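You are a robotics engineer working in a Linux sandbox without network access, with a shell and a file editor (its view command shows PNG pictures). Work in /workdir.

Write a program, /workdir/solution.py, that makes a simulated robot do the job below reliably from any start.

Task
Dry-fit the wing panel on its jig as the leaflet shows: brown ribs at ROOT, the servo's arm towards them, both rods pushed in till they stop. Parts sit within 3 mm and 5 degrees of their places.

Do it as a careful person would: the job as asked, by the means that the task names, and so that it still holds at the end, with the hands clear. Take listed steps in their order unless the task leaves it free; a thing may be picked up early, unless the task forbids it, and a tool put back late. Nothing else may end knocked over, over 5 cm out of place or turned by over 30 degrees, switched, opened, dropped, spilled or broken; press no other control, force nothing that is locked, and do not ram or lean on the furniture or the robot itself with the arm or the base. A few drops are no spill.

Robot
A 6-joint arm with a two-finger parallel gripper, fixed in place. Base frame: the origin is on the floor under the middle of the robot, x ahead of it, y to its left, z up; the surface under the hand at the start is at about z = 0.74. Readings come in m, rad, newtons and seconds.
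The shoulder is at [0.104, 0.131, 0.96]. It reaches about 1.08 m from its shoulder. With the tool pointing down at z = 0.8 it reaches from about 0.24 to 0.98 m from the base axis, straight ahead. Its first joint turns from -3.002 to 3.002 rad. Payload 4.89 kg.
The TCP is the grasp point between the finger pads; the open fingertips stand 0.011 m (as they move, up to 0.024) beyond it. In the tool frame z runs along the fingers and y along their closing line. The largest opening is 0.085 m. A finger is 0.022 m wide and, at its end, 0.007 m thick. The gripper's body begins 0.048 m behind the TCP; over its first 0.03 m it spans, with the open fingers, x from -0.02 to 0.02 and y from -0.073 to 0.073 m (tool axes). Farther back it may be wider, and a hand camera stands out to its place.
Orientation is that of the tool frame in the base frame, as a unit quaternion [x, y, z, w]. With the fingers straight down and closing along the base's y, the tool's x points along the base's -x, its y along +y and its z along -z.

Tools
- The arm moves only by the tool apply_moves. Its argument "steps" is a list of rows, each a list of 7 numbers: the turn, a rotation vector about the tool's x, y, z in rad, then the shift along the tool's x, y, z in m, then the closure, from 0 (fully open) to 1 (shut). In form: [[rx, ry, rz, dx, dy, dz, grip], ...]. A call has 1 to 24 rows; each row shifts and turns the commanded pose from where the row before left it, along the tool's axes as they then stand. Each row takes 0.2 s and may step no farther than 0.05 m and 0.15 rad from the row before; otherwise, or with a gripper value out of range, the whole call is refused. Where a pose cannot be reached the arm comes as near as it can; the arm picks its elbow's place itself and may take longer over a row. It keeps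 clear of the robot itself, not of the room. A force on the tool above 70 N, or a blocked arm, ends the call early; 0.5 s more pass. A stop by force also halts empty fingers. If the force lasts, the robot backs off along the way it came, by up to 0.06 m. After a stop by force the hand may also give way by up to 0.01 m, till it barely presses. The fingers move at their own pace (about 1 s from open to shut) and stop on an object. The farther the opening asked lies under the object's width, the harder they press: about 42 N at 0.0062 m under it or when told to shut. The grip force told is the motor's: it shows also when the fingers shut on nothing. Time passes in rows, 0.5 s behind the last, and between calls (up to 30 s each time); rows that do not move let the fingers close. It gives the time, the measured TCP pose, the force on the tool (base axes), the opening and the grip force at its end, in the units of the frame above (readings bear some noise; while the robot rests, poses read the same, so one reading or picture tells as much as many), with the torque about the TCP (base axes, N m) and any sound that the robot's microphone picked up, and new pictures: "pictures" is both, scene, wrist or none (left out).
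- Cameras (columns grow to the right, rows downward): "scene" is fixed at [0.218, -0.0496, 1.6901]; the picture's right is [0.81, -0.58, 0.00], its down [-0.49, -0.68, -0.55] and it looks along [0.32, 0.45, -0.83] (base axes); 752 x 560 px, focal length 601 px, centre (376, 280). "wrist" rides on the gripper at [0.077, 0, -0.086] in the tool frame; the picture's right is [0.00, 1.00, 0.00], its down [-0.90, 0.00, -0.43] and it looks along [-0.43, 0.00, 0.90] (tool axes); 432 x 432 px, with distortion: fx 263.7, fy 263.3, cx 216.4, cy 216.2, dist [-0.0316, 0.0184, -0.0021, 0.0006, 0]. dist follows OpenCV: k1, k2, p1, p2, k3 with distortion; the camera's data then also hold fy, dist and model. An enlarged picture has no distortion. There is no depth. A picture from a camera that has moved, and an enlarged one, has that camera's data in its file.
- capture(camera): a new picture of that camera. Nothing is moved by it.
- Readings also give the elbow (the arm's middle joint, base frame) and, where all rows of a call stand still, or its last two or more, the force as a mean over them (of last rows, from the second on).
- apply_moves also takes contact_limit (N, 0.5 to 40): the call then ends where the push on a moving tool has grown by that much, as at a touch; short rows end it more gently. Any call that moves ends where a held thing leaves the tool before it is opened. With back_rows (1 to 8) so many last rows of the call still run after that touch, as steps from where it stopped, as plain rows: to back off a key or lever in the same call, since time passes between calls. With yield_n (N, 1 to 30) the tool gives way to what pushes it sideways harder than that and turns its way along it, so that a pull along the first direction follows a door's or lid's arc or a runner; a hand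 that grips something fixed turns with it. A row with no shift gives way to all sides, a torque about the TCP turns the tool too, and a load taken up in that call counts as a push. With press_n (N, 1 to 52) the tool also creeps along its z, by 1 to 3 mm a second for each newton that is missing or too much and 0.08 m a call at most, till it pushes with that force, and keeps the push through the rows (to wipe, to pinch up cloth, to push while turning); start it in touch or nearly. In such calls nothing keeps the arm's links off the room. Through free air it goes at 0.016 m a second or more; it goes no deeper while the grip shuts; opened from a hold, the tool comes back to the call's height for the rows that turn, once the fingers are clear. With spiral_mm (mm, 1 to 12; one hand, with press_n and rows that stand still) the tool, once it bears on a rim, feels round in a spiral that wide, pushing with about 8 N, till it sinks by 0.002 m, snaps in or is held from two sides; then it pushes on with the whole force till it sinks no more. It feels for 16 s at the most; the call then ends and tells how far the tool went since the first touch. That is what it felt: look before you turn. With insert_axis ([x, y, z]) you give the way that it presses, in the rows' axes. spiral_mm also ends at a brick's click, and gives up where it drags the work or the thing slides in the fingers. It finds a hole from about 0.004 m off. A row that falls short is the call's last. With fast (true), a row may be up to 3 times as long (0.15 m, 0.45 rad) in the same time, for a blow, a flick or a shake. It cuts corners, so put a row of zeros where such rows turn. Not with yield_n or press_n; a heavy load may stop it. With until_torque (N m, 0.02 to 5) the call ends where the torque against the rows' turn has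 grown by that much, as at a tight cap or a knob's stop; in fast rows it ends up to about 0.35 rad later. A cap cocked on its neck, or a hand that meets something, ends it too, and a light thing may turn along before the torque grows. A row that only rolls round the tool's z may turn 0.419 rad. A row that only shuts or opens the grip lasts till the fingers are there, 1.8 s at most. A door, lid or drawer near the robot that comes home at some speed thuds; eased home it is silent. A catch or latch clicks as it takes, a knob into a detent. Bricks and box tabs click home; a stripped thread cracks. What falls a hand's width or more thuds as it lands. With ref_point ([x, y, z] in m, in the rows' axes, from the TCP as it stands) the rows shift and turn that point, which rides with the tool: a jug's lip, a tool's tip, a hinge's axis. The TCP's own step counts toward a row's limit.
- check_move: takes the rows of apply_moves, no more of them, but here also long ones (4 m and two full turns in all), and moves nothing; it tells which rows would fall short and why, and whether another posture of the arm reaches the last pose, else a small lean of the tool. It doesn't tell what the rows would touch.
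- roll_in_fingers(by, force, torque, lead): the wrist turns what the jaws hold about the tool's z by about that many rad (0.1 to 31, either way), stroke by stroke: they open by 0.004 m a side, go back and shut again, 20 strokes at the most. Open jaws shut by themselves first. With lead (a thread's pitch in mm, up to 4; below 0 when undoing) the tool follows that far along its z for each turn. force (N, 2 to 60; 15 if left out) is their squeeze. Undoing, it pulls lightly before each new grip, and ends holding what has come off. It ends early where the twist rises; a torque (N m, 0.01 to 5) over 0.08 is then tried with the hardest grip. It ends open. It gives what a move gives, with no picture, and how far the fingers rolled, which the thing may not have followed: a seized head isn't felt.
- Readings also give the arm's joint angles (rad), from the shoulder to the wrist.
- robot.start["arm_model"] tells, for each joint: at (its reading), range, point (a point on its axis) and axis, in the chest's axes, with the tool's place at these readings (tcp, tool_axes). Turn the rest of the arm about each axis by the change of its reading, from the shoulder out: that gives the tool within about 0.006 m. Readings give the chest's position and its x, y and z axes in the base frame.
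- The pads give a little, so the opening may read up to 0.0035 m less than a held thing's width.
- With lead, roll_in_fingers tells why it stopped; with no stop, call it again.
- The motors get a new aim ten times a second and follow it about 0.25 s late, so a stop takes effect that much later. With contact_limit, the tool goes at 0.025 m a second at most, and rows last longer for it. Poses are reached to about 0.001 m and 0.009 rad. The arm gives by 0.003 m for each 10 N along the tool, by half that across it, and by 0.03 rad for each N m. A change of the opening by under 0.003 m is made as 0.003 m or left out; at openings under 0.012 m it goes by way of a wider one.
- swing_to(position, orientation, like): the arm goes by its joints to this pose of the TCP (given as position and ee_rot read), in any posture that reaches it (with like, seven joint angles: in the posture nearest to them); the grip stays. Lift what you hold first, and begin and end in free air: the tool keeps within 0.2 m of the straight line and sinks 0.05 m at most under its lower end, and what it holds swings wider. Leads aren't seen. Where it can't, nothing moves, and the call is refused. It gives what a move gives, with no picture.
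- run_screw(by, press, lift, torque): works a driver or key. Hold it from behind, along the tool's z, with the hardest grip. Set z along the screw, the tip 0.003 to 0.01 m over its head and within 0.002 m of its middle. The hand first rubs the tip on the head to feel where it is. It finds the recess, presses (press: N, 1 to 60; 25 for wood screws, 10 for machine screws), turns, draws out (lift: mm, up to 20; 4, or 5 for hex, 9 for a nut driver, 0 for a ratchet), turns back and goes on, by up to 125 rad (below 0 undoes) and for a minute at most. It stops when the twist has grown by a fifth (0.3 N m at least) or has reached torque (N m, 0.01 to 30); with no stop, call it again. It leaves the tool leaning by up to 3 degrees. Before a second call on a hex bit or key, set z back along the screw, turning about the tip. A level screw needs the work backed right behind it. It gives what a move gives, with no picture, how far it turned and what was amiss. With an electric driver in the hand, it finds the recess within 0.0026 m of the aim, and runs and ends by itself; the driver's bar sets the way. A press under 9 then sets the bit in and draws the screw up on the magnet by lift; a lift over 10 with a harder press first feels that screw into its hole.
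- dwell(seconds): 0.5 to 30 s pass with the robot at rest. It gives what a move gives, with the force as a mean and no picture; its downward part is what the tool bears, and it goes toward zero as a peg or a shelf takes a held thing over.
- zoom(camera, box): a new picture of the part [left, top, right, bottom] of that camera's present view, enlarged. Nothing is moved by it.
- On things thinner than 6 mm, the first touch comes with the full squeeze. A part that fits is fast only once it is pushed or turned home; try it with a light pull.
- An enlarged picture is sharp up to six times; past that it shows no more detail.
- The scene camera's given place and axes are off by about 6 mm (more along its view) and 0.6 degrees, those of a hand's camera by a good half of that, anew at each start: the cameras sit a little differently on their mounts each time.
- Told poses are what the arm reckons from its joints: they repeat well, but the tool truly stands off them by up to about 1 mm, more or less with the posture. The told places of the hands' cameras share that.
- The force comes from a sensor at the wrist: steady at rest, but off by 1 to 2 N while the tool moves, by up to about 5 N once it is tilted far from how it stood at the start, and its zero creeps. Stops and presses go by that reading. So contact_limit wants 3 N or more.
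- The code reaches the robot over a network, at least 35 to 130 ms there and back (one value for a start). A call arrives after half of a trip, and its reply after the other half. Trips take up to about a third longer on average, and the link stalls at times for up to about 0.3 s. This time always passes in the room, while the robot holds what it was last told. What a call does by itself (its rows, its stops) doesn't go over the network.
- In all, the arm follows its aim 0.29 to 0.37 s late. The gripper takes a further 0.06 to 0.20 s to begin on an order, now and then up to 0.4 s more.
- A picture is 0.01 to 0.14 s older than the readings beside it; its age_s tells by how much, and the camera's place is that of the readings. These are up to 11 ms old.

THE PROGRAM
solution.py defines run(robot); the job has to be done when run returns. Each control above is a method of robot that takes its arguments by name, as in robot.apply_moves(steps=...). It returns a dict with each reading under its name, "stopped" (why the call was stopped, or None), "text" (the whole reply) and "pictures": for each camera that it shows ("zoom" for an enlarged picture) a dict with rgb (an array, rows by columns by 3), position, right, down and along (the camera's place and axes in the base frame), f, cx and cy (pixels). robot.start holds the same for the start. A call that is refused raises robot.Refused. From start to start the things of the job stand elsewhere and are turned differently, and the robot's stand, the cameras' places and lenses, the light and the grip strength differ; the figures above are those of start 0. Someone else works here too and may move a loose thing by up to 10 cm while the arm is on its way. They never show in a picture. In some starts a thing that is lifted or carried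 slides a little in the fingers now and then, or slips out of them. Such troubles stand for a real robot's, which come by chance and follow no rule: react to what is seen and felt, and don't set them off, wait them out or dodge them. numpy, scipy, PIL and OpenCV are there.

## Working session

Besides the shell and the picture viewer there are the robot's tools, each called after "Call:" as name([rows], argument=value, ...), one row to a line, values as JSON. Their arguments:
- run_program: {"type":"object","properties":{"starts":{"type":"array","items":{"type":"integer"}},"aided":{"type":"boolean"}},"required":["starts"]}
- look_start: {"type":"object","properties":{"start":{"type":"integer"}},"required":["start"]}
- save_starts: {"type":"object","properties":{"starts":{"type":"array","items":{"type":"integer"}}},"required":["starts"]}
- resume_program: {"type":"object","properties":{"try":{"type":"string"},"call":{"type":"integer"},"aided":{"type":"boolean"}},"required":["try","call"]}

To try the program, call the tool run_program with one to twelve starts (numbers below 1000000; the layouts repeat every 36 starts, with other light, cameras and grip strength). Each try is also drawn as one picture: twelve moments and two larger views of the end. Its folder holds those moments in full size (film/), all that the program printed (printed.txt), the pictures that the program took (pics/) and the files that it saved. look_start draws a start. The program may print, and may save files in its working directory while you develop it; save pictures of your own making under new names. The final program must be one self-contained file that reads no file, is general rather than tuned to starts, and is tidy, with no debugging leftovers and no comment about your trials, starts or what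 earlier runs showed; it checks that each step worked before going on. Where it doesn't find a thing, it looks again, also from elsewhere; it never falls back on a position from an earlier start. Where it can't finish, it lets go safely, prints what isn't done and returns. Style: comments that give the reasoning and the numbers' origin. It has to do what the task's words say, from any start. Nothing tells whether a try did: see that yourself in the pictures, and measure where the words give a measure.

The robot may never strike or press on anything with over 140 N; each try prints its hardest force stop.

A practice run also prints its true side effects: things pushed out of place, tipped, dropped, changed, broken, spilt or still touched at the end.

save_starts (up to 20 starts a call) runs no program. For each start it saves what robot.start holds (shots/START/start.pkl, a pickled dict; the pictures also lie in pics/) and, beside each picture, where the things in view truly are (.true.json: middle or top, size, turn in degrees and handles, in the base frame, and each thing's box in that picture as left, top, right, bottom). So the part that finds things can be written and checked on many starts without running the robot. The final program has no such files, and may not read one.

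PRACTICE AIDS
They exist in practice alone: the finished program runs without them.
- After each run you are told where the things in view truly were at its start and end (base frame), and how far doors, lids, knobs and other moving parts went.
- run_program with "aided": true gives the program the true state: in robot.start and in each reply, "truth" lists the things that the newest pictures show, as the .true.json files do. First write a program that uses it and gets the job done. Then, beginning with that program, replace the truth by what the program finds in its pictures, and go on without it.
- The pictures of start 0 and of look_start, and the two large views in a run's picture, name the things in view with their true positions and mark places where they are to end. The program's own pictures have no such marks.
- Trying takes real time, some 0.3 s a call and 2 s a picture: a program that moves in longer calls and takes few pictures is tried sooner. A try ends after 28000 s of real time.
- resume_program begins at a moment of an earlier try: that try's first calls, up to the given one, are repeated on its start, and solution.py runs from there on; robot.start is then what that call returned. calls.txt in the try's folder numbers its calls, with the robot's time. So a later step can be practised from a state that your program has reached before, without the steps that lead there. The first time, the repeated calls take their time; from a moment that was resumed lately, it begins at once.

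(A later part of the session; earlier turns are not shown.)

```bash
cd /workdir; cat src/40_search.py src/50_bench.py
```

```text
# ---------------------------------------------------------------------------------------------
# Finding things
# ---------------------------------------------------------------------------------------------

class Plan:
    """A view from above of the level z, between two corners, pieced together from pictures.
    Each spot is taken from the camera that stood most nearly over it."""

    def __init__(self, pictures, low, high, z, pitch):
        self.low, self.z, self.pitch = np.asarray(low, float), z, pitch
        x, y = np.meshgrid(*[np.arange(a, b, pitch) for a, b in zip(low, high)])
        points = np.dstack([x, y, np.full_like(x, z)])
        self.rgb, nearest = np.zeros(points.shape, np.float32), np.full(x.shape, np.inf)
        for picture in pictures:
            pixels = picture.project(points)
            away = np.linalg.norm(points - picture.eye, axis=2)
            better = ((pixels > -1) & (pixels < picture.limit + 3)).all(2) & (away < nearest)
            self.rgb[better], nearest[better] = picture.colours(pixels)[better], away[better]

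    def bars(self, image, length, width, count):
        """The best places (score, x, y, degrees) for a bar that is bright in the image and has
        darker ground on both sides and at both ends."""
        def blur(picture, along, across):
            return cv2.blur(picture, [2 * int(side / self.pitch / 2) + 1 for side in (along, across)])

        def beside(picture, distance, axis):
            return np.maximum(*[np.roll(picture, side * round(distance / self.pitch), axis)
                                for side in (-1, 1)])

        rim = min(2 + width / 12, 6)
        found, size = [], np.array(image.shape[::-1])
        # Half a step of the angle moves the bar's ends by a third of its width.
        steps = int(np.clip(180 / np.degrees(4 / 3 * min(width, 12) / length), 18, 180))
        for degrees in np.arange(steps) * 180 / steps:
            warp = cv2.getRotationMatrix2D((0, 0), degrees, 1)
            corners = np.array([(0, 0), size * (1, 0), size * (0, 1), size]) @ warp[:, :2].T
            warp[:, 2] = 20 - corners.min(0)
            turned = cv2.warpAffine(image, warp, (np.ptp(corners, axis=0) + 40).astype(int))
            core = blur(turned, 4 * rim, max(0.7 * width, width - 8))
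            ridge = core - beside(blur(turned, 4 * rim, rim), width / 2 + 1.5 * rim, 0)
            ends = beside(blur(np.maximum(ridge, 0), 2 * rim, 0), length / 2 + 3 * rim, 1)
            score = blur(ridge, length, 0) - 0.3 * ends
            for _ in range(count):
                _, best, _, (column, row) = cv2.minMaxLoc(score)
                spot = cv2.invertAffineTransform(warp) @ (column, row, 1)
                found.append((best, *(self.low + self.pitch * spot), degrees))
                half = (np.array([0.6 * length, width / 2 + 4]) / self.pitch).astype(int)
                cv2.rectangle(score, (column, row) - half, (column, row) + half, -1, cv2.FILLED)
        kept = []
        for bar in sorted(found, reverse=True):
            offsets = [carry(inverse(shift(*other[1:3]) @ turn("z", other[3])), (*bar[1:3], 0))
                       for other in kept]
            if all(abs(along) > 0.6 * length or abs(across) > width / 2 + 5 + abs(along) / 10
                   for along, across, _ in offsets):
                kept.append(bar)
            if len(kept) == count:
                break
        return kept


def spot_jig(pictures, low, high, z, pitch):
    """The jig's rough pose, but for its two ends: a white oblong of the board's size. Or None."""
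    plan = Plan(pictures, low, high, z, pitch)
    palest = plan.rgb.min(2)
    white = np.clip(palest / (np.percentile(palest, 99) + 1) / 0.3 - 1.3, 0, 1).astype(np.float32)
    score, x, y, degrees = plan.bars(white, BOARD[1], BOARD[0], 1)[0]
    return shift(x, y, z) @ turn("z", degrees - 90) if score > 0.45 else None


def fit_jig(pose, pictures, spread, bodies=(), mount_spread=(1e-3, 1e-4)):
    """Refines the jig's pose by its printed lines and its pegs. Gives the pose, the camera's
    mounting error and the share of the lines found. Both spreads are (mm, degrees)."""
    sigmas = np.repeat([spread[0], np.radians(spread[1]), mount_spread[0], np.radians(mount_spread[1])], 3)
    hand = pictures[0].owner
    mount = hand.mount_error

    def project(marks, change):
        return marks.picture.project(carry(pose @ from_vector(change[:6]), marks.points),
                                     marks.picture.told @ mount @ from_vector(change[6:]))

    change, score = np.zeros(12), 0.0
    for reach, tries in ((np.clip(4 * spread[0], 3, 12), 6), (3, 0)):
        marks = [line_marks(p, pose @ from_vector(change[:6]), bodies, reach) for p in pictures]
        marks = [m for m in marks if m]
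        if marks:
            change, score = solve(marks, project, sigmas, change, tries)
            hand.mount_error = mount @ from_vector(change[6:])
    return pose @ from_vector(change[:6]), score


def colour_share(kind, pose, pictures, bodies=()):
    """How much of the part shows in its own colours, judged by the patch that does worst."""
    shares, seen_tints = [], []
    for points, colours in kind.patches:
        points = carry(pose, points)
        tints = [p.owner.tint(p.colours(p.project(points[seen])[None]))[0]
                 for p in pictures for seen in [p.sees(points, bodies)] if seen.any()]
        if tints:
            shares.append(likeness(np.concatenate(tints), colours).mean())
            seen_tints += tints
    if not shares:
        return 0.0
    if kind.name.endswith("rib"):
        # In shade a pale rib is as dark as a brown one, but it stays yellower: this mix of the
        # two hues is about 0 for pale wood and 0.15 for brown wood in any light.
        redness = np.median(np.concatenate(seen_tints) @ (1, 0.55, 0))
        debug("redness", redness, np.median(np.concatenate(seen_tints), 0))
        if (redness > 0.075) != (kind.name == "brown rib"):
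            return 0.5 * min(shares)
    return min(shares)


def best_match(kind, poses, pictures, spread, bodies=()):
    """The part as it shows in the pictures, fitted from whichever of the poses does best."""
    matches = []
    for pose in poses:
        pose, edges = fit(kind.solid, kind.colours, pose, pictures, spread, bodies)
        matches.append(Part(kind, pose, edges, colour_share(kind, pose, pictures, bodies)))
    debug("match", kind.name, *["%.2f/%.2f" % (m.edges, m.colour) for m in matches])
    return max(matches, key=lambda match: match.score)


def search(wanted, pictures, plan, table, known):
    """Finds parts of the wanted kinds (a list, with repeats) other than the known parts."""
    tints = pictures[0].owner.tint(cv2.GaussianBlur(plan.rgb, (0, 0), 0.7)).astype(np.float32)
    found = []

    def missing(kind):
        return wanted.count(kind) - sum(part.kind is kind for part in found)

    def candidates(kind, rolls):
        size = kind.solid.size[[0, 2 if rolls[0] else 1]]
        image = likeness(tints, kind.colours)
        if kind.name == "servo":        # its red label sets it apart from all other dark things
            image, size = likeness(tints, SERVO_LABEL), (18, 18)
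        if kind.name == "black rod":    # on its black cradle it shows only by its gleam
            gleam = cv2.blur(np.abs(cv2.Laplacian(tints[..., 2], -1)), (3, 3))
            image *= np.clip(0.2 + gleam / 0.25, 0, 1)
        count = missing(kind) + sum(part.kind is kind for part in known + found) + 3
        for strength, x, y, degrees in plan.bars(image.astype(np.float32), *size, count):
            debug("bar", kind.name, rolls, "%.2f" % strength, np.round([x, y, degrees]))
            if strength > 0.18:
                # Racks hold things 8 to 20 mm over the table.
                poses = [pose for roll in rolls for pose in
                         kind.reversals(kind.resting(roll, x, y, degrees, table + (3 if roll else 9)))]
                yield best_match(kind, poses, pictures, (4, 3, 7, 3, 2, 1 + 150 / size[0]))

    # Most parts stand upright; those that aren't found so are looked for on their sides.
    for sides in (slice(0, 1), slice(1, None)):
        matches = [match for kind in dict.fromkeys(wanted) if missing(kind) and kind.rolls[sides]
                   for match in candidates(kind, kind.rolls[sides])]
        for match in sorted(matches, key=lambda match: -match.score):
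            if match.sure and missing(match.kind) and not any(map(match.overlaps, known + found)):
                found.append(match)
    return found


# ---------------------------------------------------------------------------------------------
# The bench: where the jig, the parts and everything else stand
# ---------------------------------------------------------------------------------------------

STATED_TABLE = 740
# The stretch of bench that belongs to this kit, in the jig's axes.
WORK_AREA = box((-290, 400), (-560, 490), (0, 0))


def lean(pose, pivot, degrees):
    """The pose, leant towards the robot about the pivot, which brings far things into reach."""
    bearing = shift(*pivot) @ turn("z", np.degrees(np.arctan2(pivot[1], pivot[0])))
    return bearing @ turn("y", -degrees) @ inverse(bearing) @ pose


class Clutter:
    """A height map of what isn't part of the kit: racks, the leaflet, other people's things."""

    def __init__(self, plan, hand, table, footprints):
        def solid(mask, width):
            disc = cv2.getStructuringElement(cv2.MORPH_ELLIPSE, [int(width / plan.pitch)] * 2)
            return cv2.morphologyEx(mask.astype(np.uint8), cv2.MORPH_OPEN, disc)

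        self.plan, self.table = plan, table
        tints = hand.tint(cv2.GaussianBlur(plan.rgb, (0, 0), 1))
        other = (np.linalg.norm((tints - hand.table_tint)[..., :2], axis=2) > 0.14) & plan.rgb.any(2)
        dark = likeness(tints, FIXTURE) > 0.5
        tall = (other & ~dark).astype(np.uint8)
        for corners, margin in footprints:
            outline = cv2.convexHull(((corners[:, :2] - plan.low) / plan.pitch).astype(np.int32))
            cv2.fillConvexPoly(tall, outline, 0)
            cv2.polylines(tall, [outline], True, 0, int(2 * margin / plan.pitch))
        tall = solid(cv2.morphologyEx(tall, cv2.MORPH_CLOSE, np.ones((7, 7))), 16)
        # Racks with their pegs are 18 mm high. Anything else may rise like the leaflet, which
        # leans back by about 0.4 mm for each mm of height.
        slope = cv2.distanceTransform(tall, cv2.DIST_L2, 3) * plan.pitch / 0.35
        self.heights = np.maximum(19 * solid(dark, 10), tall * np.minimum(30 + slope, 275))
        self.heights[[0, -1]] = 275     # nothing is known of what stands left and right of the map

    def intrusion(self, points):
        """How deep the points go into the clutter, at most."""
        cells = np.round((points[:, :2] - self.plan.low) / self.plan.pitch).astype(int)
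        column, row = np.clip(cells, 0, np.array(self.heights.shape[::-1]) - 1).T
        return max((self.heights[row, column] + self.table - points[:, 2]).max(), 0)


class Bench:
    def __init__(self, hand):
        self.hand, self.parts = hand, []
        self.jig = self.clutter = None

    @property
    def table(self):
        return self.jig[2, 3] - BOARD[2]

    def bodies(self, near, but=None):
        """The solids and poses of the parts that come within 60 mm of the points' box."""
        low, high = near.min(0) - 60, near.max(0) + 60
        boxes = [carry(part.pose, part.kind.solid.extremes) for part in self.parts]
        return [(part.kind.solid, part.pose) for part, corners in zip(self.parts, boxes)
                if part is not but and (corners.max(0) > low).all() and (corners.min(0) < high).all()]

    def around(self, part, pose=None):
        """What may hide or touch the part."""
        corners = carry(part.pose if pose is None else pose, part.kind.solid.extremes)
        return [(JIG, self.jig), *self.bodies(corners, but=part)]

    def hover(self, pose):
        """Takes the empty hand to a pose from which to look, as near to this one as it reaches."""
        for _ in range(5):
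            if not reachable(pose, 30):
                pose = lean(pose, (pose @ CAMERA)[:3, 3], 5)
        while not reachable(pose, 30) and np.hypot(*pose[:2, 3]) > 500:
            pose = shift(*-10 * unit(pose[:2, 3])) @ pose
        self.hand.travel(pose, STATED_TABLE + 120)

    def find_jig(self):
        """Spots the jig in the scene camera, else in the wrist camera, and then makes sure of it
        from right above. The hand stays over the leaflet's height until the jig is known."""
        hand, level = self.hand, STATED_TABLE + BOARD[2]
        above = shift(450, 0, STATED_TABLE + 340) @ DOWN
        for bearing in (None, 0, 25, -25, 50, -50):
            if bearing is not None:
                hand.travel(turn("z", bearing) @ above, above[2, 3])
            for picture in (hand.scene(), hand.picture()):
                rough = spot_jig([picture], (200, -900), (1100, 900), level, 4)
                if rough is None:
                    continue
                hand.travel(shift(*rough[:2, 3] - (30, 0), above[2, 3]) @ DOWN, above[2, 3])
                view = hand.picture()
                rough = spot_jig([view], rough[:2, 3] - 260, rough[:2, 3] + 260, level, 2)
                if rough is None:
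                    continue
                views = [view, *[hand.enlarged((x, 140), 216) for x in (130, 302)]]
                rough = fit(BARE_BOARD, [], rough, views, (5, 5, 5, 0.5, 0.5, 1.5))[0]
                # The spars' lines lie off centre, which tells ROOT from TIP.
                self.jig, score = max((fit_jig(rough @ turn("z", way), views, (1, 0.2))
                                       for way in (0, 180)), key=lambda found: found[1])
                debug("jig", to_vector(self.jig), score)
                if score > 0.4:
                    return views
        raise Trouble("the jig is nowhere to be seen")

    def calibrate(self, views):
        """Finds how the camera truly sits on the hand, and the jig to a tenth of a millimetre,
        from views of the jig with the hand turned and tilted."""
        hand = self.hand
        # The turns grow by degrees, so that the error never shows as a jump from one printed
        # line to the next, which is only 3.7 mm away.
        for x, y, z, yaw, pitch in ((-10, 0, 170, 0, 0), (-10, 0, 130, 12, 10), (-10, 0, 110, 35, 22),
                                    (0, -20, 100, 90, 0), (0, -40, 100, 90, -25), (-20, 0, 100, -20, -20),
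                                    (0, 30, 100, -90, -20), (0, 0, 110, -90, 20)):
            self.hover(self.jig @ shift(x, y, z) @ turn("z", yaw) @ turn("y", pitch) @ DOWN)
            views += [hand.picture(), hand.enlarged((216, 130), 216)]
            self.jig, score = fit_jig(self.jig, views, (2, 0.4), mount_spread=(2, 0.4))
            debug("calibrate", to_vector(self.jig), score, to_vector(hand.mount_error) * [1, 1, 1, 1e3, 1e3, 1e3])
        if score < 0.4:
            raise Trouble("the jig's lines don't agree between the views")
        spots = carry(self.jig, [(x, y, 0) for x in range(-60, 61, 20) for y in range(-132, 133, 44)])
        # The first view shows the jig together with the table round it.
        ring = carry(self.jig, [(x, y, -BOARD[2]) for x in (-180, -150, -120, 125) for y in range(-160, 161, 20)])
        hand.white, table = [np.median(views[0].colours(views[0].project(points)[None])[0], 0)
                             for points in (spots, ring[views[0].sees(ring)])]
        hand.table_tint = hand.tint(table)

    def survey(self, wanted, area=WORK_AREA):
        """Passes over the area (corners in the jig's axes), and finds parts of the wanted kinds."""
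        hand, pictures = self.hand, []
        first, last = np.clip([area[:, 1].min() + 50, area[:, 1].max() - 80], -510, 410)
        rows = np.linspace(first, last, max(2, 1 + int(np.ceil((last - first) / 135))))
        if np.linalg.norm(hand.aim[:3, 3] - carry(self.jig, (0, first, 0))) > \
                np.linalg.norm(hand.aim[:3, 3] - carry(self.jig, (0, last, 0))):
            rows = rows[::-1]
        hand.open_to(FULL_GAP)
        for y in rows:
            # From 300 mm up, the two upper quarters of the picture cover 620 by 290 mm of bench.
            self.hover(self.jig @ shift(50, y - 50, 282) @ turn("z", -90) @ DOWN)
            pictures += [hand.enlarged((x, 108), 216) for x in (108, 324)]
        corners = carry(self.jig, area)
        plan = Plan(pictures, corners.min(0)[:2], corners.max(0)[:2], self.table + 16, 1.25)
        found = search(wanted, pictures, plan, self.table, self.parts)
        self.parts += found
        if self.clutter is None:
            footprints = [(carry(part.pose, part.kind.solid.extremes), 8) for part in self.parts]
            self.clutter = Clutter(plan, hand, self.table, [(carry(self.jig, JIG.extremes), 12), *footprints])
        return found

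    def vantage(self, target, bearing, slant):
        """A hand pose whose camera sees the target, slanting by so many degrees along the bearing:
        the nearest and most upright one that is in reach and clear of everything."""
        gripper = self.hand.gripper(FULL_GAP).points
        for distance, degrees in itertools.product((210, 260, 320), range(0, 46, 5)):
            eye = shift(*target) @ turn("z", bearing) @ turn("y", -slant) @ shift(z=distance)
            pose = shift(*eye[:3, 3]) @ turn("z", bearing) @ DOWN @ shift(*-CAMERA[:3, 3])
            pose = lean(pose, target, degrees)
            points = carry(pose, gripper)
            if (reachable(pose, 25) and points[:, 2].min() > self.table + 70
                    and not self.clutter.intrusion(points - (0, 0, 40))):
                return distance + 3 * degrees, pose
        return np.inf, None

    def inspect(self, part):
        """Two close pictures of the part, taken across its length at different slants."""
        hand, options = self.hand, []
        for side in (-90, 90):
            costs, poses = zip(*[self.vantage(part.middle, heading(part.pose) + side, slant)
                                 for slant in (28, -6)])
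            if np.isfinite(sum(costs)):
                options.append((sum(costs) + 0.2 * abs(posture(poses[0])[1]), poses))
        if not options:
            raise Trouble(f"the {part.kind.name} is out of reach")
        hand.open_to(FULL_GAP)
        pictures = []
        for pose in min(options, key=lambda option: option[0])[1]:
            hand.travel(pose, self.table + 110)
            pictures += self.close_ups(part)
        return pictures

    def close_ups(self, part):
        """Enlarged pictures that between them show the whole part."""
        corners = carry(inverse(self.hand.pose @ CAMERA), carry(part.pose, part.kind.solid.extremes))
        pixels = PICTURE_SIZE / 2 + FOCAL_LENGTH * corners[:, :2] / corners[:, 2:]
        low, high = np.clip([pixels.min(0) - 20, pixels.max(0) + 20], 0, PICTURE_SIZE)
        count = 1 + int(high[0] - low[0] > 260)
        size = max((high[0] - low[0]) / count, high[1] - low[1], PICTURE_SIZE / 5)
        return [self.hand.enlarged((x, (low[1] + high[1]) / 2), size)
                for x in np.linspace(low[0], high[0], 2 * count + 1)[1::2]]

    def confirm(self, part):
        """Looks closely at a loose part and settles its pose and which way round it lies."""
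        pictures, kind = self.inspect(part), part.kind
        match = best_match(kind, kind.reversals(part.pose), pictures, (3, 1.5, 3, 3, 2, 1), self.around(part))
        if not match.sure:
            raise Lost(part, "is not where it was")
        match = best_match(kind, [match.pose], pictures, (1, 1, 1, 3, 1, 1), self.around(part))
        part.pose, part.edges, part.colour = match.pose, match.edges, match.colour
```

```bash
cd /workdir; cat src/60_grip.py src/70_job.py dev/dbg.py dev/t_run.py dev/build.sh
```

```text
# ---------------------------------------------------------------------------------------------
# Choosing a grip
# ---------------------------------------------------------------------------------------------

def roll_of(pose):
    """The quarter turn about its length, in degrees, on which a part lies."""
    return 90 * round(np.degrees(np.arctan2(pose[2, 1], pose[2, 2])) / 90)


def levelled(part):
    """The part's pose without the small tilts that are only the scatter of a fit."""
    along, solid = part.pose[:3, 0], part.kind.solid
    slope = np.degrees(np.arcsin(along[2])) if abs(along[2]) * solid.size[0] > 4 else 0
    return (shift(*part.middle) @ turn("z", heading(part.pose)) @ turn("y", -slope)
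            @ turn("x", roll_of(part.pose)) @ shift(*-solid.middle))


@dataclass
class Grip:
    tool: np.ndarray                # the tool's pose in the part's axes while it holds it
    approach: np.ndarray            # the same before the fingers close, when it may lean sideways
    width: float
    cost: float
    opening: float = None
    goal: np.ndarray = None

    @property
    def release(self):
        """The opening that lets the part go. Under 12 mm the fingers would open wider first."""
        return max(self.width + 5, 13)


def grips_on(part):
    """Every way to hold the part from above as it lies, the more natural the cheaper."""
    kind, roll = part.kind, roll_of(part.pose)
    upright = turn("x", -roll)
    points = carry(inverse(upright), kind.solid.points)
    for station in kind.stations:
        between = points[np.abs(points[:, 0] - station) < 11]
        (_, left, bottom), (_, right, top) = between.min(0), between.max(0)
        depths = kind.depths if roll == 0 else (top - bottom - 0.8,)
        for (rank, depth), flip, pitch, side in itertools.product(
                enumerate(depths), (0, 180), (0, -12, 12, -25, 25, -35, 35, -42, 42), (0, -5, 5, -9, 9)):
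            tips = upright @ shift(station, (left + right) / 2, top - depth)
            tool = turn("y", pitch) @ turn("z", flip) @ DOWN @ shift(z=-fingertip(right - left))
            # A camera that leans down towards the part's end sees little of it.
            low_camera = (pitch < 0) == (flip == 0)
            cost = abs(station) / 25 + rank + abs(pitch) / (6 if low_camera else 10) + abs(side) / 2
            yield Grip(tips @ tool, tips @ turn("x", side) @ tool, right - left, cost)


def crowding(bench, part, pose, gap):
    """A cost for the gripper at this pose: infinite if it would touch the table, the jig or a
    part, and growing as it comes near them or goes into the clutter."""
    gripper = bench.hand.gripper(gap)
    points, back = carry(pose, gripper.points), inverse(pose)
    if points[:, 2].min() < bench.table + 0.2:
        return np.inf
    room = 3.0
    for solid, place in [(JIG, bench.jig), *bench.bodies(points[points[:, 2] < bench.table + 70], but=part)]:
        room = min(solid.clearance(carry(inverse(place), points), room),
                   gripper.clearance(carry(back @ place, solid.points), room))
        if room < 0.4:
            return np.inf
    return 1.5 * (3 - room) + 0.4 * bench.clutter.intrusion(points)


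def choose_grip(bench, part, goals):
    """The cheapest grip that is clear and in reach both where the part lies and at one of the
    goals (poses of the part; none means anywhere). None if there is no such grip."""
    lying, best = levelled(part), None
    for grip in sorted(grips_on(part), key=lambda grip: grip.cost):
        if best and grip.cost >= best.cost:
            break
        pose = lying @ grip.approach
        if not (reachable(pose) and reachable(shift(z=50) @ pose)):
            continue
        grip.cost += abs(posture(pose)[1]) / 200
        cost, grip.opening = min((crowding(bench, part, pose, gap) + (grip.width + 12 - gap) / 4, gap)
                                 for gap in (grip.width + 12, grip.release))
        if np.isfinite(cost) and goals:
            costs = [crowding(bench, part, goal @ grip.tool, grip.release) + abs(posture(goal @ grip.tool)[1]) / 200
                     if reachable(shift(z=70) @ goal @ grip.tool) else np.inf for goal in goals]
            cost, grip.goal = cost + min(costs), goals[np.argmin(costs)]
        grip.cost += cost
        if grip.cost < (best.cost if best else np.inf):
            best = grip
    return best


# ---------------------------------------------------------------------------------------------
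# The job
# ---------------------------------------------------------------------------------------------

class Job:
    def __init__(self, robot):
        self.hand = Hand(robot)
        self.bench = Bench(self.hand)
        self.kit = make_kit()
        self.part = self.grip = None    # what the hand holds, and how
        self.held = None                # that part's pose in the tool's axes, as last seen

    # Taking and carrying ---------------------------------------------------------------------

    def carrying_level(self):
        """The TCP's height at which the held part passes 20 mm over the highest one on the jig."""
        low = carry(self.hand.aim @ self.held, self.part.kind.solid.extremes)[:, 2].min()
        return self.bench.table + 78 + self.hand.aim[2, 3] - low

    def take(self, part, grip):
        hand, bench, kind = self.hand, self.bench, part.kind
        hand.open_to(grip.opening)
        # A last look from just above, in case someone has moved it meanwhile.
        hand.travel(shift(z=45) @ levelled(part) @ grip.approach, bench.table + 110)
        match = best_match(kind, [part.pose], [hand.picture()], (0.5, 0.7, 0.4, 1, 0.2, 0.3), bench.around(part))
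        debug("hover", to_vector(inverse(part.pose) @ match.pose) * [1, 1, 1, 57, 57, 57])
        if not match.sure:
            raise Lost(part, "has been moved")
        part.pose = match.pose
        pose = levelled(part) @ grip.approach
        clear = pose[2, 3] - carry(part.pose, kind.solid.extremes)[:, 2].max() - fingertip(grip.opening) - 10
        stop = hand.move(shift(z=min(-clear, 45)) @ pose, stride=5, contact_limit=5)
        stop = stop or hand.move(pose, stride=1.5, contact_limit=4)
        if stop and hand.pose[2, 3] > pose[2, 3] + 1.5:
            hand.move(shift(z=45) @ pose)
            raise Lost(part, "could not be reached: the fingers met something")
        if stop:
            hand.move(shift(z=1) @ hand.aim)
        picture = hand.picture()
        hand.open_to(0)
        debug("grip", stop, hand.gap, grip.width, hand.reading["grip_force"], hand.force, (picture.hand - pose)[:3, 3])
        # The pads centre the part and square it up; its length, height and slope stay as they were.
        off = to_vector(inverse(levelled(part)) @ picture.hand @ inverse(grip.approach))
        self.part, self.grip = part, grip
        self.held = inverse(from_vector(off * (1, 0, 1, 0, 1, 0)) @ grip.tool)
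        self.check_hold()
        if hand.move(shift(z=12) @ hand.aim, stride=3, contact_limit=12):
            raise Lost(part, "is stuck")

    def check_hold(self):
        """The pads give by up to 3.5 mm, but shut fingers read under 1 mm."""
        if not max(self.grip.width - 4, 1) < self.hand.gap < self.grip.width + 2:
            raise Lost(self.part, "is not between the fingers")

    def carry_to(self, pose):
        """Takes the held part to the pose. It is turned over the jig's middle, where its ends
        swing clear of the leaflet."""
        hand, level = self.hand, self.carrying_level()
        target = pose @ inverse(self.held)
        try:
            if abs(posture(target)[1] - posture(hand.aim)[1]) > 45:
                middle = carry(hand.aim @ self.held, self.part.kind.solid.middle)
                turning = shift(*(self.bench.jig[:2, 3] - middle[:2]), level - hand.aim[2, 3]) @ hand.aim
                if reachable(turning):
                    hand.travel(turning, level)
            hand.travel(target, level)
        finally:
            self.check_hold()

    def sight(self):
        """Measures how the part sits in the fingers. Gives the picture."""
        hand, part, kind = self.hand, self.part, self.part.kind
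        self.check_hold()
        picture = hand.picture()
        pose = picture.hand @ self.held
        match = best_match(kind, [pose], [picture], (0.6, 0.2, 0.3, 0.3, 0.3, 0.2))
        debug("held", to_vector(inverse(pose) @ match.pose) * [1, 1, 1, 57, 57, 57])
        part.pose, self.held = match.pose, inverse(picture.hand) @ match.pose
        return picture

    def error(self, goal):
        """The held part's offset from the goal (a pose in the jig's axes), as a move in the base
        frame that would undo it, and the farthest that one of its corners is off, along the jig's axes."""
        picture, bench, solid = self.sight(), self.bench, self.part.kind.solid
        jig, score = fit_jig(bench.jig, [picture], (0.25, 0.04), bench.bodies(carry(bench.jig, JIG.extremes)))
        misses = carry(inverse(jig) @ self.part.pose, solid.extremes) - carry(goal, solid.extremes)
        debug("jig here", to_vector(inverse(bench.jig) @ jig) * [1, 1, 1, 57, 57, 57], score, "miss", misses.mean(0), np.abs(misses).max(0))
        return jig @ goal @ inverse(self.part.pose), np.abs(misses).max(0)

    def line_up(self, goal, leeway, retreat):
        """Brings the held part to within leeway of the goal. The arm drops moves under 1 mm, so
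        each correction is made by going away (by retreat) and coming back."""
        hand = self.hand
        for attempt in range(7):
            correction, miss = self.error(goal)
            if (miss < np.multiply(leeway, 1 + attempt / 6)).all():
                return
            target = blend(hand.aim, correction @ hand.aim, 1 if attempt == 0 else 0.7)
            hand.move(retreat @ target @ turn("z", 1.5), target, stride=6)

    # Fitting ---------------------------------------------------------------------------------

    def set_down(self, place):
        """Lowers the held part into its place. Where it lands on a rim, it is lifted and tried
        again a little to one side."""
        hand, bench, kind = self.hand, self.bench, self.part.kind
        over = shift(z=kind.entry + 2.5) @ place
        self.carry_to(bench.jig @ over)
        for x, y in ((0, 0), (0, 0), (0, 0.5), (0, -0.5), (0.5, 0), (-0.5, 0), (0, 0)):
            self.line_up(shift(x, y) @ over, (0.3, 0.3, 1.5), shift(z=6))
            start = hand.aim
            stop = hand.move(shift(z=-kind.entry - 4.5) @ start, stride=1, contact_limit=4)
            correction, miss = self.error(place)
            debug("down", stop and stop[:40], hand.force, hand.reading["wrist_torque"])
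            if miss[2] < 1.5:
                return
            hand.move(start, stride=5)
        raise Trouble(f"the {kind.name} will not go into its place")

    def let_go(self):
        hand = self.hand
        hand.open_to(self.grip.release)
        self.part = self.grip = self.held = None
        hand.move(shift(z=40) @ hand.aim, stride=8)

    def push_in_rod(self, place):
        """Threads the held rod through the brown ribs as far as the fingers can follow, then
        pushes its tail with the shut fingers until it stops."""
        hand, bench, part = self.hand, self.bench, self.part
        forward = bench.jig[:3, 1]
        before = shift(y=-96) @ place
        self.carry_to(bench.jig @ before)
        for x, z in ((0, 0), (0, 1.2), (0, -1.2), (1, 0), (-1, 0), (0, 2.5), (0, -2.5)):
            self.line_up(shift(x, 0, z) @ before, (0.4, 1.5, 0.6), shift(*-6 * forward))
            start = hand.aim
            stop = hand.move(shift(*(96 - ROD_LEFT) * forward) @ start, stride=1.5, contact_limit=6)
            debug("thread", stop and stop[:40], hand.force, (hand.pose - start)[:3, 3])
            if (hand.pose - start)[:3, 3] @ forward > 96 - ROD_LEFT - 8:
                break
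            hand.move(start, stride=5)
        else:
            raise Trouble(f"the {part.kind.name} will not go through the holes")
        self.sight()
        tool = hand.aim
        self.let_go()
        hand.open_to(0)
        behind = shift(*-60 * forward, ) @ tool
        hand.travel(behind, tool[2, 3] + 30)
        stop = hand.move(shift(*(7 + ROD_LEFT + 12) * forward) @ behind, stride=1, contact_limit=5)
        debug("push", stop and stop[:40], hand.force, carry(inverse(bench.jig), hand.pose[:3, 3]))
        hand.move(shift(*-10 * forward) @ hand.aim, shift(*-10 * forward + (0, 0, 40)) @ hand.aim, stride=10)

    def fit_one(self, kind, place):
        bench, rod = self.bench, kind.name.endswith("rod")
        loose = [part for part in bench.parts if part.kind is kind and part.place is None]
        part = min(loose, key=lambda part: np.linalg.norm(part.middle - bench.jig[:3, 3]) + 1000 * (roll_of(part.pose) != 0))
        bench.confirm(part)
        places = [place, place @ turn("z", 180)] if kind.symmetric else [place]
        goals = [bench.jig @ shift(y=-ROD_LEFT * rod) @ way for way in places]
        grip = choose_grip(bench, part, goals) if roll_of(part.pose) == 0 else None
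        if grip is None:
            raise Trouble(f"the {kind.name} can't be gripped")
        place = places[[goal is grip.goal for goal in goals].index(True)]
        debug("plan", to_vector(grip.approach @ inverse(DOWN)) * [1, 1, 1, 57, 57, 57], grip.cost, grip.opening)
        self.take(part, grip)
        if rod:
            self.push_in_rod(place)
        else:
            self.set_down(place)
            self.let_go()
        part.pose, part.place = bench.jig @ place, place


ROD_LEFT = 27


import pickle,time,os
np.set_printoptions(precision=2,suppress=True,linewidth=200)
def debug(*a):
    with open('log.txt','a') as f: print(*[('%.2f'%x if isinstance(x,float) else x) for x in a],file=f)
class Counting:
    def __init__(s,r): s.r=r; s.n=0; s.start=r.start; s.Refused=r.Refused
    def __getattr__(s,k):
        f=getattr(s.r,k)
        def g(**a):
            s.n+=1; return f(**a)
        return g
def dump(bench,name):
    h=bench.hand; r=h.robot; h.robot=None; rd=h.reading; h.reading={k:v for k,v in rd.items() if k!='pictures'}
    pickle.dump(dict(jig=bench.jig,mount=h.mount_error,white=h.white,tt=h.table_tint,aim=h.aim,closure=h.closure,
        clutter=dict(bench.clutter.__dict__,plan=dict(bench.clutter.plan.__dict__,rgb=bench.clutter.plan.rgb.astype(np.uint8))),
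        parts=[(p.kind.name,p.pose,p.edges,p.colour,p.place) for p in bench.parts]),open(name,'wb'))
    h.robot=r; h.reading=rd
def restore(job,name):
    d=pickle.load(open(name,'rb')); b=job.bench; h=job.hand; K={k.name:k for k in job.kit}
    b.jig=d['jig']; h.mount_error=d['mount']; h.white=d['white']; h.table_tint=d['tt']; h.aim=d['aim']; h.closure=d['closure']
    b.clutter=Clutter.__new__(Clutter); b.clutter.__dict__=d['clutter']; p=Plan.__new__(Plan); p.__dict__=d['clutter']['plan']; b.clutter.plan=p
    b.parts=[Part(K[a[0]],*a[1:]) for a in d['parts']]
def run(robot):
    robot=Counting(robot); t0=time.time(); job=Job(robot); b=job.bench
    if robot.start['time_s']>0: restore(job,open('/workdir/dev/resume.txt').read().strip())
    else:
        b.calibrate(b.find_jig()); b.survey([k for k in job.kit for _ in k.places])
        cv2.imwrite('plan.png',np.hstack([b.clutter.plan.rgb[...,::-1],np.dstack([np.clip(b.clutter.heights*2,0,255)]*3)]).astype(np.uint8))
        for p in b.parts: debug('FOUND',p.kind.name,p.middle,heading(p.pose),p.edges,p.colour)
    for kind in job.kit:
        for place in kind.places[sum(p.kind is kind and p.place is not None for p in b.parts):]:
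            debug('=====',kind.name,robot.n,time.time()-t0); dump(b,'s%d.pkl'%robot.n)
            try: job.fit_one(kind,place)
            except Trouble as t:
                debug('TROUBLE',t); print(t); job.hand.picture(); job.hand.scene(); return
#!/bin/bash
# build.sh [extra files...]: concatenates src/*.py (+ extras) into solution.py
cd /workdir; cat src/[0-9]*.py "$@" > solution.py; python3 -m py_compile solution.py
```

```bash
cd /workdir; ls runs/013_start42 runs/013_start42/pics | tail -30; head -c 1500 runs/013_start42/printed.txt; sed -n 55,75p runs/013_start42/calls.txt; ls runs/013_start42/film
```

```text
052_zoom.json
052_zoom.png
054_zoom.json
054_zoom.png
055_zoom.json
055_zoom.png
058_zoom.json
058_zoom.png
059_zoom.json
059_zoom.png
061_zoom.json
061_zoom.png
062_zoom.json
062_zoom.png
068_zoom.json
068_zoom.png
069_zoom.json
069_zoom.png
071_zoom.json
071_zoom.png
072_zoom.json
072_zoom.png
076_wrist.json
076_wrist.png
080_wrist.json
080_wrist.png
085_wrist.json
085_wrist.png
086_scene.json
086_scene.png
the slotted spar is not between the fingers
55 48.8 s zoom
56 68.6 s apply_moves
57 74.2 s apply_moves
58 75.4 s apply_moves
59 75.5 s zoom
60 75.6 s zoom
61 77.7 s apply_moves
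62 77.8 s zoom
63 77.9 s zoom
64 81.1 s apply_moves
65 84.7 s apply_moves
66 84.9 s capture
67 86.9 s apply_moves
68 90.8 s apply_moves
69 90.9 s capture
70 92.5 s apply_moves
71 94.3 s apply_moves
72 96.2 s apply_moves
73 96.3 s capture
74 96.5 s capture
00_0s.png
01_0s.png
02_12s.png
03_21s.png
04_28s.png
05_40s.png
06_46s.png
07_74s.png
08_81s.png
09_87s.png
10_96s.png
11_97s.png
```

```bash
cd /workdir; cat dev/mont.py; python3 dev/mont.py /tmp/m.png 4 432 runs/013_start42/pics/076_wrist.png runs/013_start42/pics/080_wrist.png runs/013_start42/pics/085_wrist.png runs/013_start42/pics/086_scene.png; ls runs/013_start42
```

```text
import sys,glob
from PIL import Image
# usage: mont.py out cols size files...
out,cols,size=sys.argv[1],int(sys.argv[2]),int(sys.argv[3]);fs=sys.argv[4:]
ims=[Image.open(f).convert('RGB') for f in fs]
ims=[im.resize((size,int(size*im.height/im.width)),Image.LANCZOS) if size else im for im in ims]
w=max(i.width for i in ims);h=max(i.height for i in ims)
M=Image.new('RGB',(w*cols,h*((len(ims)+cols-1)//cols)))
for k,im in enumerate(ims): M.paste(im,(k%cols*w,k//cols*h))
M.save(out)
calls.txt
film
film.png
log.txt
pics
plan.png
printed.txt
s55.pkl
solution.py
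```

View /tmp/m.png

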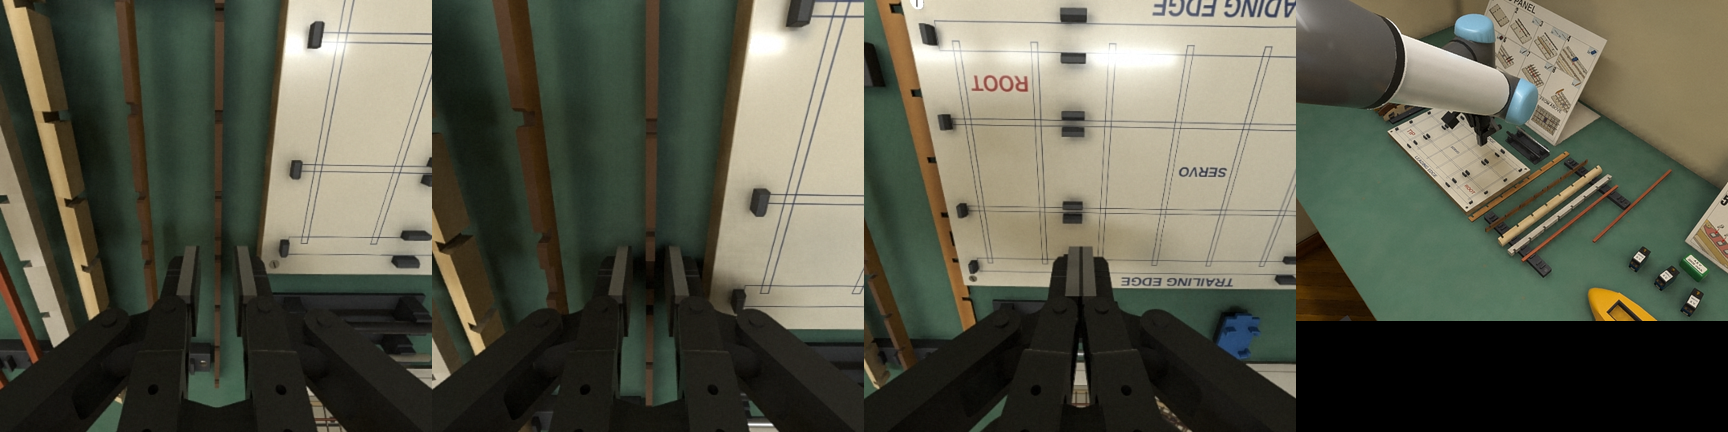

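```bash
cd /workdir; python3 - <<'E'
s=open('dev/dbg.py').read()
s=s.replace("""            s.n+=1; return f(**a)
""","""            s.n+=1; r=f(**a)
            if 'position' in r and k not in('capture','zoom'):
                with open('moves.txt','a') as o: print(s.n,k,len(a.get('steps',[])),{x:y for x,y in a.items() if x!='steps'},'t=%.1f'%r['time_s'],np.array(r['position'])*1000,'gap %.1f'%(1000*r['finger_gap']),'F',np.array(r['force']),'T',np.array(r['wrist_torque']),r['stopped'] or '',*[l for l in r['text'].split('\\n') if 'sound' in l.lower()],file=o)
            return r
""")
open('dev/dbg.py','w').write(s)
E
echo /workdir/runs/013_start42/s55.pkl > dev/resume.txt; dev/build.sh dev/dbg.py dev/t_run.py
```

```text
(no output)
```

Call:
resume_program(try="013_start42", call=55)

```text
start 42: the program ran to its end; ended at 78 s after 19 calls; force stops 0; side effects: none; picture: runs/014_start42/film.png
truly, at the start (base frame, m): tip plate middle [0.569, 0.672, 0.766], turned -90.0 degrees; pale rib middle [0.569, 0.817, 0.762], turned -90.0 degrees; pale rib middle [0.569, 0.788, 0.762], turned -90.0 degrees; pale rib middle [0.569, 0.73, 0.762], turned -90.0 degrees; pale rib middle [0.569, 0.701, 0.762], turned -90.0 degrees; pale rib middle [0.569, 0.614, 0.762], turned -90.0 degrees; root rib middle [0.569, 0.759, 0.762], turned -90.0 degrees; root rib middle [0.569, 0.643, 0.762], turned -90.0 degrees; slotted spar middle [0.644, 0.172, 0.747], turned 1.0 degrees; slotted spar middle [0.64, 0.129, 0.759], turned -1.0 degrees; leading edge strip middle [0.644, 0.086, 0.76], turned 0.0 degrees; trailing edge strip middle [0.644, 0.055, 0.758], turned 0.0 degrees; top spar middle [0.644, 0.024, 0.755], turned 0.0 degrees; top spar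 middle [0.799, -0.033, 0.743], turned 2.0 degrees; wing joiner rod middle [0.717, 0.275, 0.764], turned -90.0 degrees; locating rod middle [0.751, 0.275, 0.763], turned -90.0 degrees
truly, at the end (base frame, m): pale rib middle [0.569, 0.614, 0.762], turned -90.0 degrees; slotted spar middle [0.643, 0.182, 0.742], turned 0.0 degrees; slotted spar middle [0.64, 0.129, 0.759], turned -1.0 degrees; leading edge strip middle [0.644, 0.086, 0.76], turned 0.0 degrees; trailing edge strip middle [0.644, 0.055, 0.758], turned 0.0 degrees; top spar middle [0.644, 0.024, 0.755], turned 0.0 degrees; top spar middle [0.799, -0.033, 0.743], turned 2.0 degrees; wing joiner rod middle [0.717, 0.275, 0.764], turned -90.0 degrees; locating rod middle [0.751, 0.275, 0.763], turned -90.0 degrees; servo mount middle [0.739, 0.45, 0.758], turned -90.0 degrees; wing leaflet middle [0.888, 0.44, 0.873], turned -90.0 degrees; standard servo middle [0.674, -0.135, 0.763], turned -86.0 degrees
the slotted spar is not between the fingers
```

```bash
cd /workdir; cat runs/014_start42/moves.txt | cut -c1-260; cat runs/014_start42/log.txt; grep -n "FOUND" runs/013_start42/log.txt | cut -c1-100 | head -0
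```

```text
1 apply_moves 2 {} t=50.3 [ 625.5 -180.2 1039.9] gap 85.2 F [0.1 0.  0.2] T [ 0.01  0.   -0.01] 
2 apply_moves 24 {} t=55.9 [644.9 149.2 850.1] gap 85.2 F [ 0.3 -0.5  0.3] T [ 0.08  0.03 -0.01] 
3 apply_moves 2 {} t=57.1 [645.  149.6 846.9] gap 85.2 F [0.  0.1 0.7] T [ 0.    0.   -0.02] 
6 apply_moves 6 {} t=59.4 [642.7 270.3 869.7] gap 85.2 F [-0.4 -0.5  0.2] T [ 0.07 -0.07 -0.02] 
9 apply_moves 2 {} t=62.9 [642.7 270.  869.8] gap 16.3 F [-0.1 -0.4  0.3] T [ 0.06 -0.04 -0.02] 
10 apply_moves 14 {} t=66.5 [643.9 171.2 812.6] gap 16.0 F [0.3 0.4 0.9] T [-0.06  0.03 -0.01] 
12 apply_moves 6 {'contact_limit': 5} t=68.7 [644.1 172.1 788.3] gap 16.0 F [0.2 0.2 0.7] T [-0.02  0.01 -0.01] 
13 apply_moves 15 {'contact_limit': 4} t=72.5 [644.3 172.  767.4] gap 16.0 F [-0.2 -0.2  0.7] T [ 0.04 -0.03  0.  ] 
15 apply_moves 2 {} t=74.2 [644.3 172.  767.4] gap 4.1 F [-0.2 -0.4  0.4] T [ 0.07 -0.06  0.  ] 
16 apply_moves 5 {'contact_limit': 12} t=76.0 [644.3 172.2 779.4] gap 4.1 F [-0.2 -0.3 -0.4] T [ 0.04 -0.05 -0.03] 
17 apply_moves 9 {} t=77.6 [619.5 244.2 844.5] gap 0.0 F [ 0.  -0.2 -0.3] T [ 0.05 -0.02 -0.02] stopped in row 5: the held thing left the tool; the commanded pose is now the measured one
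===== slotted spar 0 0.26
match slotted spar 0.56/0.76
match slotted spar 0.56/0.76
plan [ 0.    0.   27.88  0.    0.    0.  ] 0.34 16.03
match slotted spar 0.68/0.72
hover [ 0.04 -0.23 -0.04 -0.2  -0.01 -0.07]
grip None 4.10 4.03 33.20 [-0.2 -0.4  0.4] [ 0.62 -0.06 -1.03]
TROUBLE the slotted spar is not between the fingers
```

Call:
run_program(starts=[43,44])

```text
start 43: the program ran to its end; ended at 294 s after 216 calls; force stops 0; side effects: none; picture: runs/015_start43/film.png
truly, at the start (base frame, m): tip plate middle [0.569, 0.622, 0.766], turned -90.0 degrees; pale rib middle [0.569, 0.767, 0.762], turned -90.0 degrees; pale rib middle [0.569, 0.738, 0.762], turned -90.0 degrees; pale rib middle [0.569, 0.68, 0.762], turned -90.0 degrees; pale rib middle [0.569, 0.651, 0.762], turned -90.0 degrees; pale rib middle [0.569, 0.564, 0.762], turned -90.0 degrees; root rib middle [0.569, 0.709, 0.762], turned -90.0 degrees; root rib middle [0.569, 0.593, 0.762], turned -90.0 degrees; slotted spar middle [0.583, 0.119, 0.756], turned 2.0 degrees; slotted spar middle [0.589, -0.111, 0.747], turned -12.0 degrees; leading edge strip middle [0.644, 0.036, 0.76], turned 0.0 degrees; trailing edge strip middle [0.644, 0.005, 0.758], turned 0.0 degrees; top spar middle [0.644, -0.026, 0.755], turned 0.0 degrees; top spar middle [0.644, -0.057, 0.755], turned 0.0 degrees; wing joiner rod middle [0.717, 0.225, 0.764], turned -90.0 degrees; locating rod middle [0.751, 0.225, 0.763], turned -90.0 degrees
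truly, at the end (base frame, m): tip plate middle [0.569, 0.622, 0.766], turned -90.0 degrees; pale rib middle [0.569, 0.68, 0.762], turned -90.0 degrees; pale rib middle [0.569, 0.651, 0.762], turned -90.0 degrees; pale rib middle [0.569, 0.564, 0.762], turned -90.0 degrees; root rib middle [0.569, 0.593, 0.762], turned -90.0 degrees; slotted spar middle [0.543, 0.33, 0.765], turned 90.0 degrees; slotted spar middle [0.603, 0.33, 0.765], turned 90.0 degrees; leading edge strip middle [0.498, 0.33, 0.766], turned -90.0 degrees; trailing edge strip middle [0.652, 0.33, 0.764], turned -90.0 degrees; top spar middle [0.644, -0.026, 0.755], turned 0.0 degrees; top spar middle [0.644, -0.057, 0.755], turned 0.0 degrees; wing joiner rod middle [0.717, 0.225, 0.764], turned -90.0 degrees; locating rod middle [0.751, 0.225, 0.763], turned -90.0 degrees; servo mount middle [0.573, 0.33, 0.772], turned -90.0 degrees; flat wing servo middle [0.78, 0.652, 0.753], turned 111.0 degrees; wing leaflet middle [0.888, 0.39, 0.873], turned -90.0 degrees
the servo has been moved

start 44: the program ran to its end; ended at 112 s after 85 calls; force stops 1, the hardest at 78 N; side effects: wing leaflet is still touched; wing leaflet does not stay where it was left; picture: runs/015_start44/film.png
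truly, at the start (base frame, m): tip plate middle [0.569, 0.622, 0.766], turned -90.0 degrees; pale rib middle [0.569, 0.767, 0.762], turned -90.0 degrees; pale rib middle [0.569, 0.738, 0.762], turned -90.0 degrees; pale rib middle [0.569, 0.68, 0.762], turned -90.0 degrees; pale rib middle [0.569, 0.651, 0.762], turned -90.0 degrees; pale rib middle [0.569, 0.564, 0.762], turned -90.0 degrees; root rib middle [0.569, 0.709, 0.762], turned -90.0 degrees; root rib middle [0.569, 0.593, 0.762], turned -90.0 degrees; slotted spar middle [0.798, 0.109, 0.758], turned -7.0 degrees; slotted spar middle [0.644, 0.067, 0.759], turned 0.0 degrees; leading edge strip middle [0.644, 0.036, 0.76], turned 0.0 degrees; trailing edge strip middle [0.644, 0.005, 0.758], turned 0.0 degrees; top spar middle [0.571, -0.054, 0.752], turned -177.0 degrees; top spar middle [0.569, -0.095, 0.743], turned -4.0 degrees; wing joiner rod middle [0.717, 0.225, 0.764], turned -90.0 degrees; locating rod middle [0.751, 0.225, 0.763], turned -90.0 degrees
truly, at the end (base frame, m): tip plate middle [0.569, 0.622, 0.766], turned -90.0 degrees; pale rib middle [0.569, 0.767, 0.762], turned -90.0 degrees; pale rib middle [0.569, 0.738, 0.762], turned -90.0 degrees; pale rib middle [0.569, 0.68, 0.762], turned -90.0 degrees; pale rib middle [0.569, 0.651, 0.762], turned -90.0 degrees; pale rib middle [0.569, 0.564, 0.762], turned -90.0 degrees; root rib middle [0.569, 0.709, 0.762], turned -90.0 degrees; root rib middle [0.569, 0.593, 0.762], turned -90.0 degrees; slotted spar middle [0.798, 0.109, 0.758], turned -7.0 degrees; slotted spar middle [0.543, 0.33, 0.765], turned 90.0 degrees; leading edge strip middle [0.644, 0.036, 0.76], turned 0.0 degrees; trailing edge strip middle [0.644, 0.005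, 0.758], turned 0.0 degrees; top spar middle [0.571, -0.054, 0.752], turned -177.0 degrees; top spar middle [0.569, -0.095, 0.743], turned -4.0 degrees; wing joiner rod middle [0.717, 0.225, 0.764], turned -90.0 degrees; locating rod middle [0.751, 0.225, 0.763], turned -90.0 degrees
the arm was stopped on its way (stopped in row 20: the force on the tool passed its limit at 78 N (the readings are from after the stop); the commanded pose is now the measured one)
```

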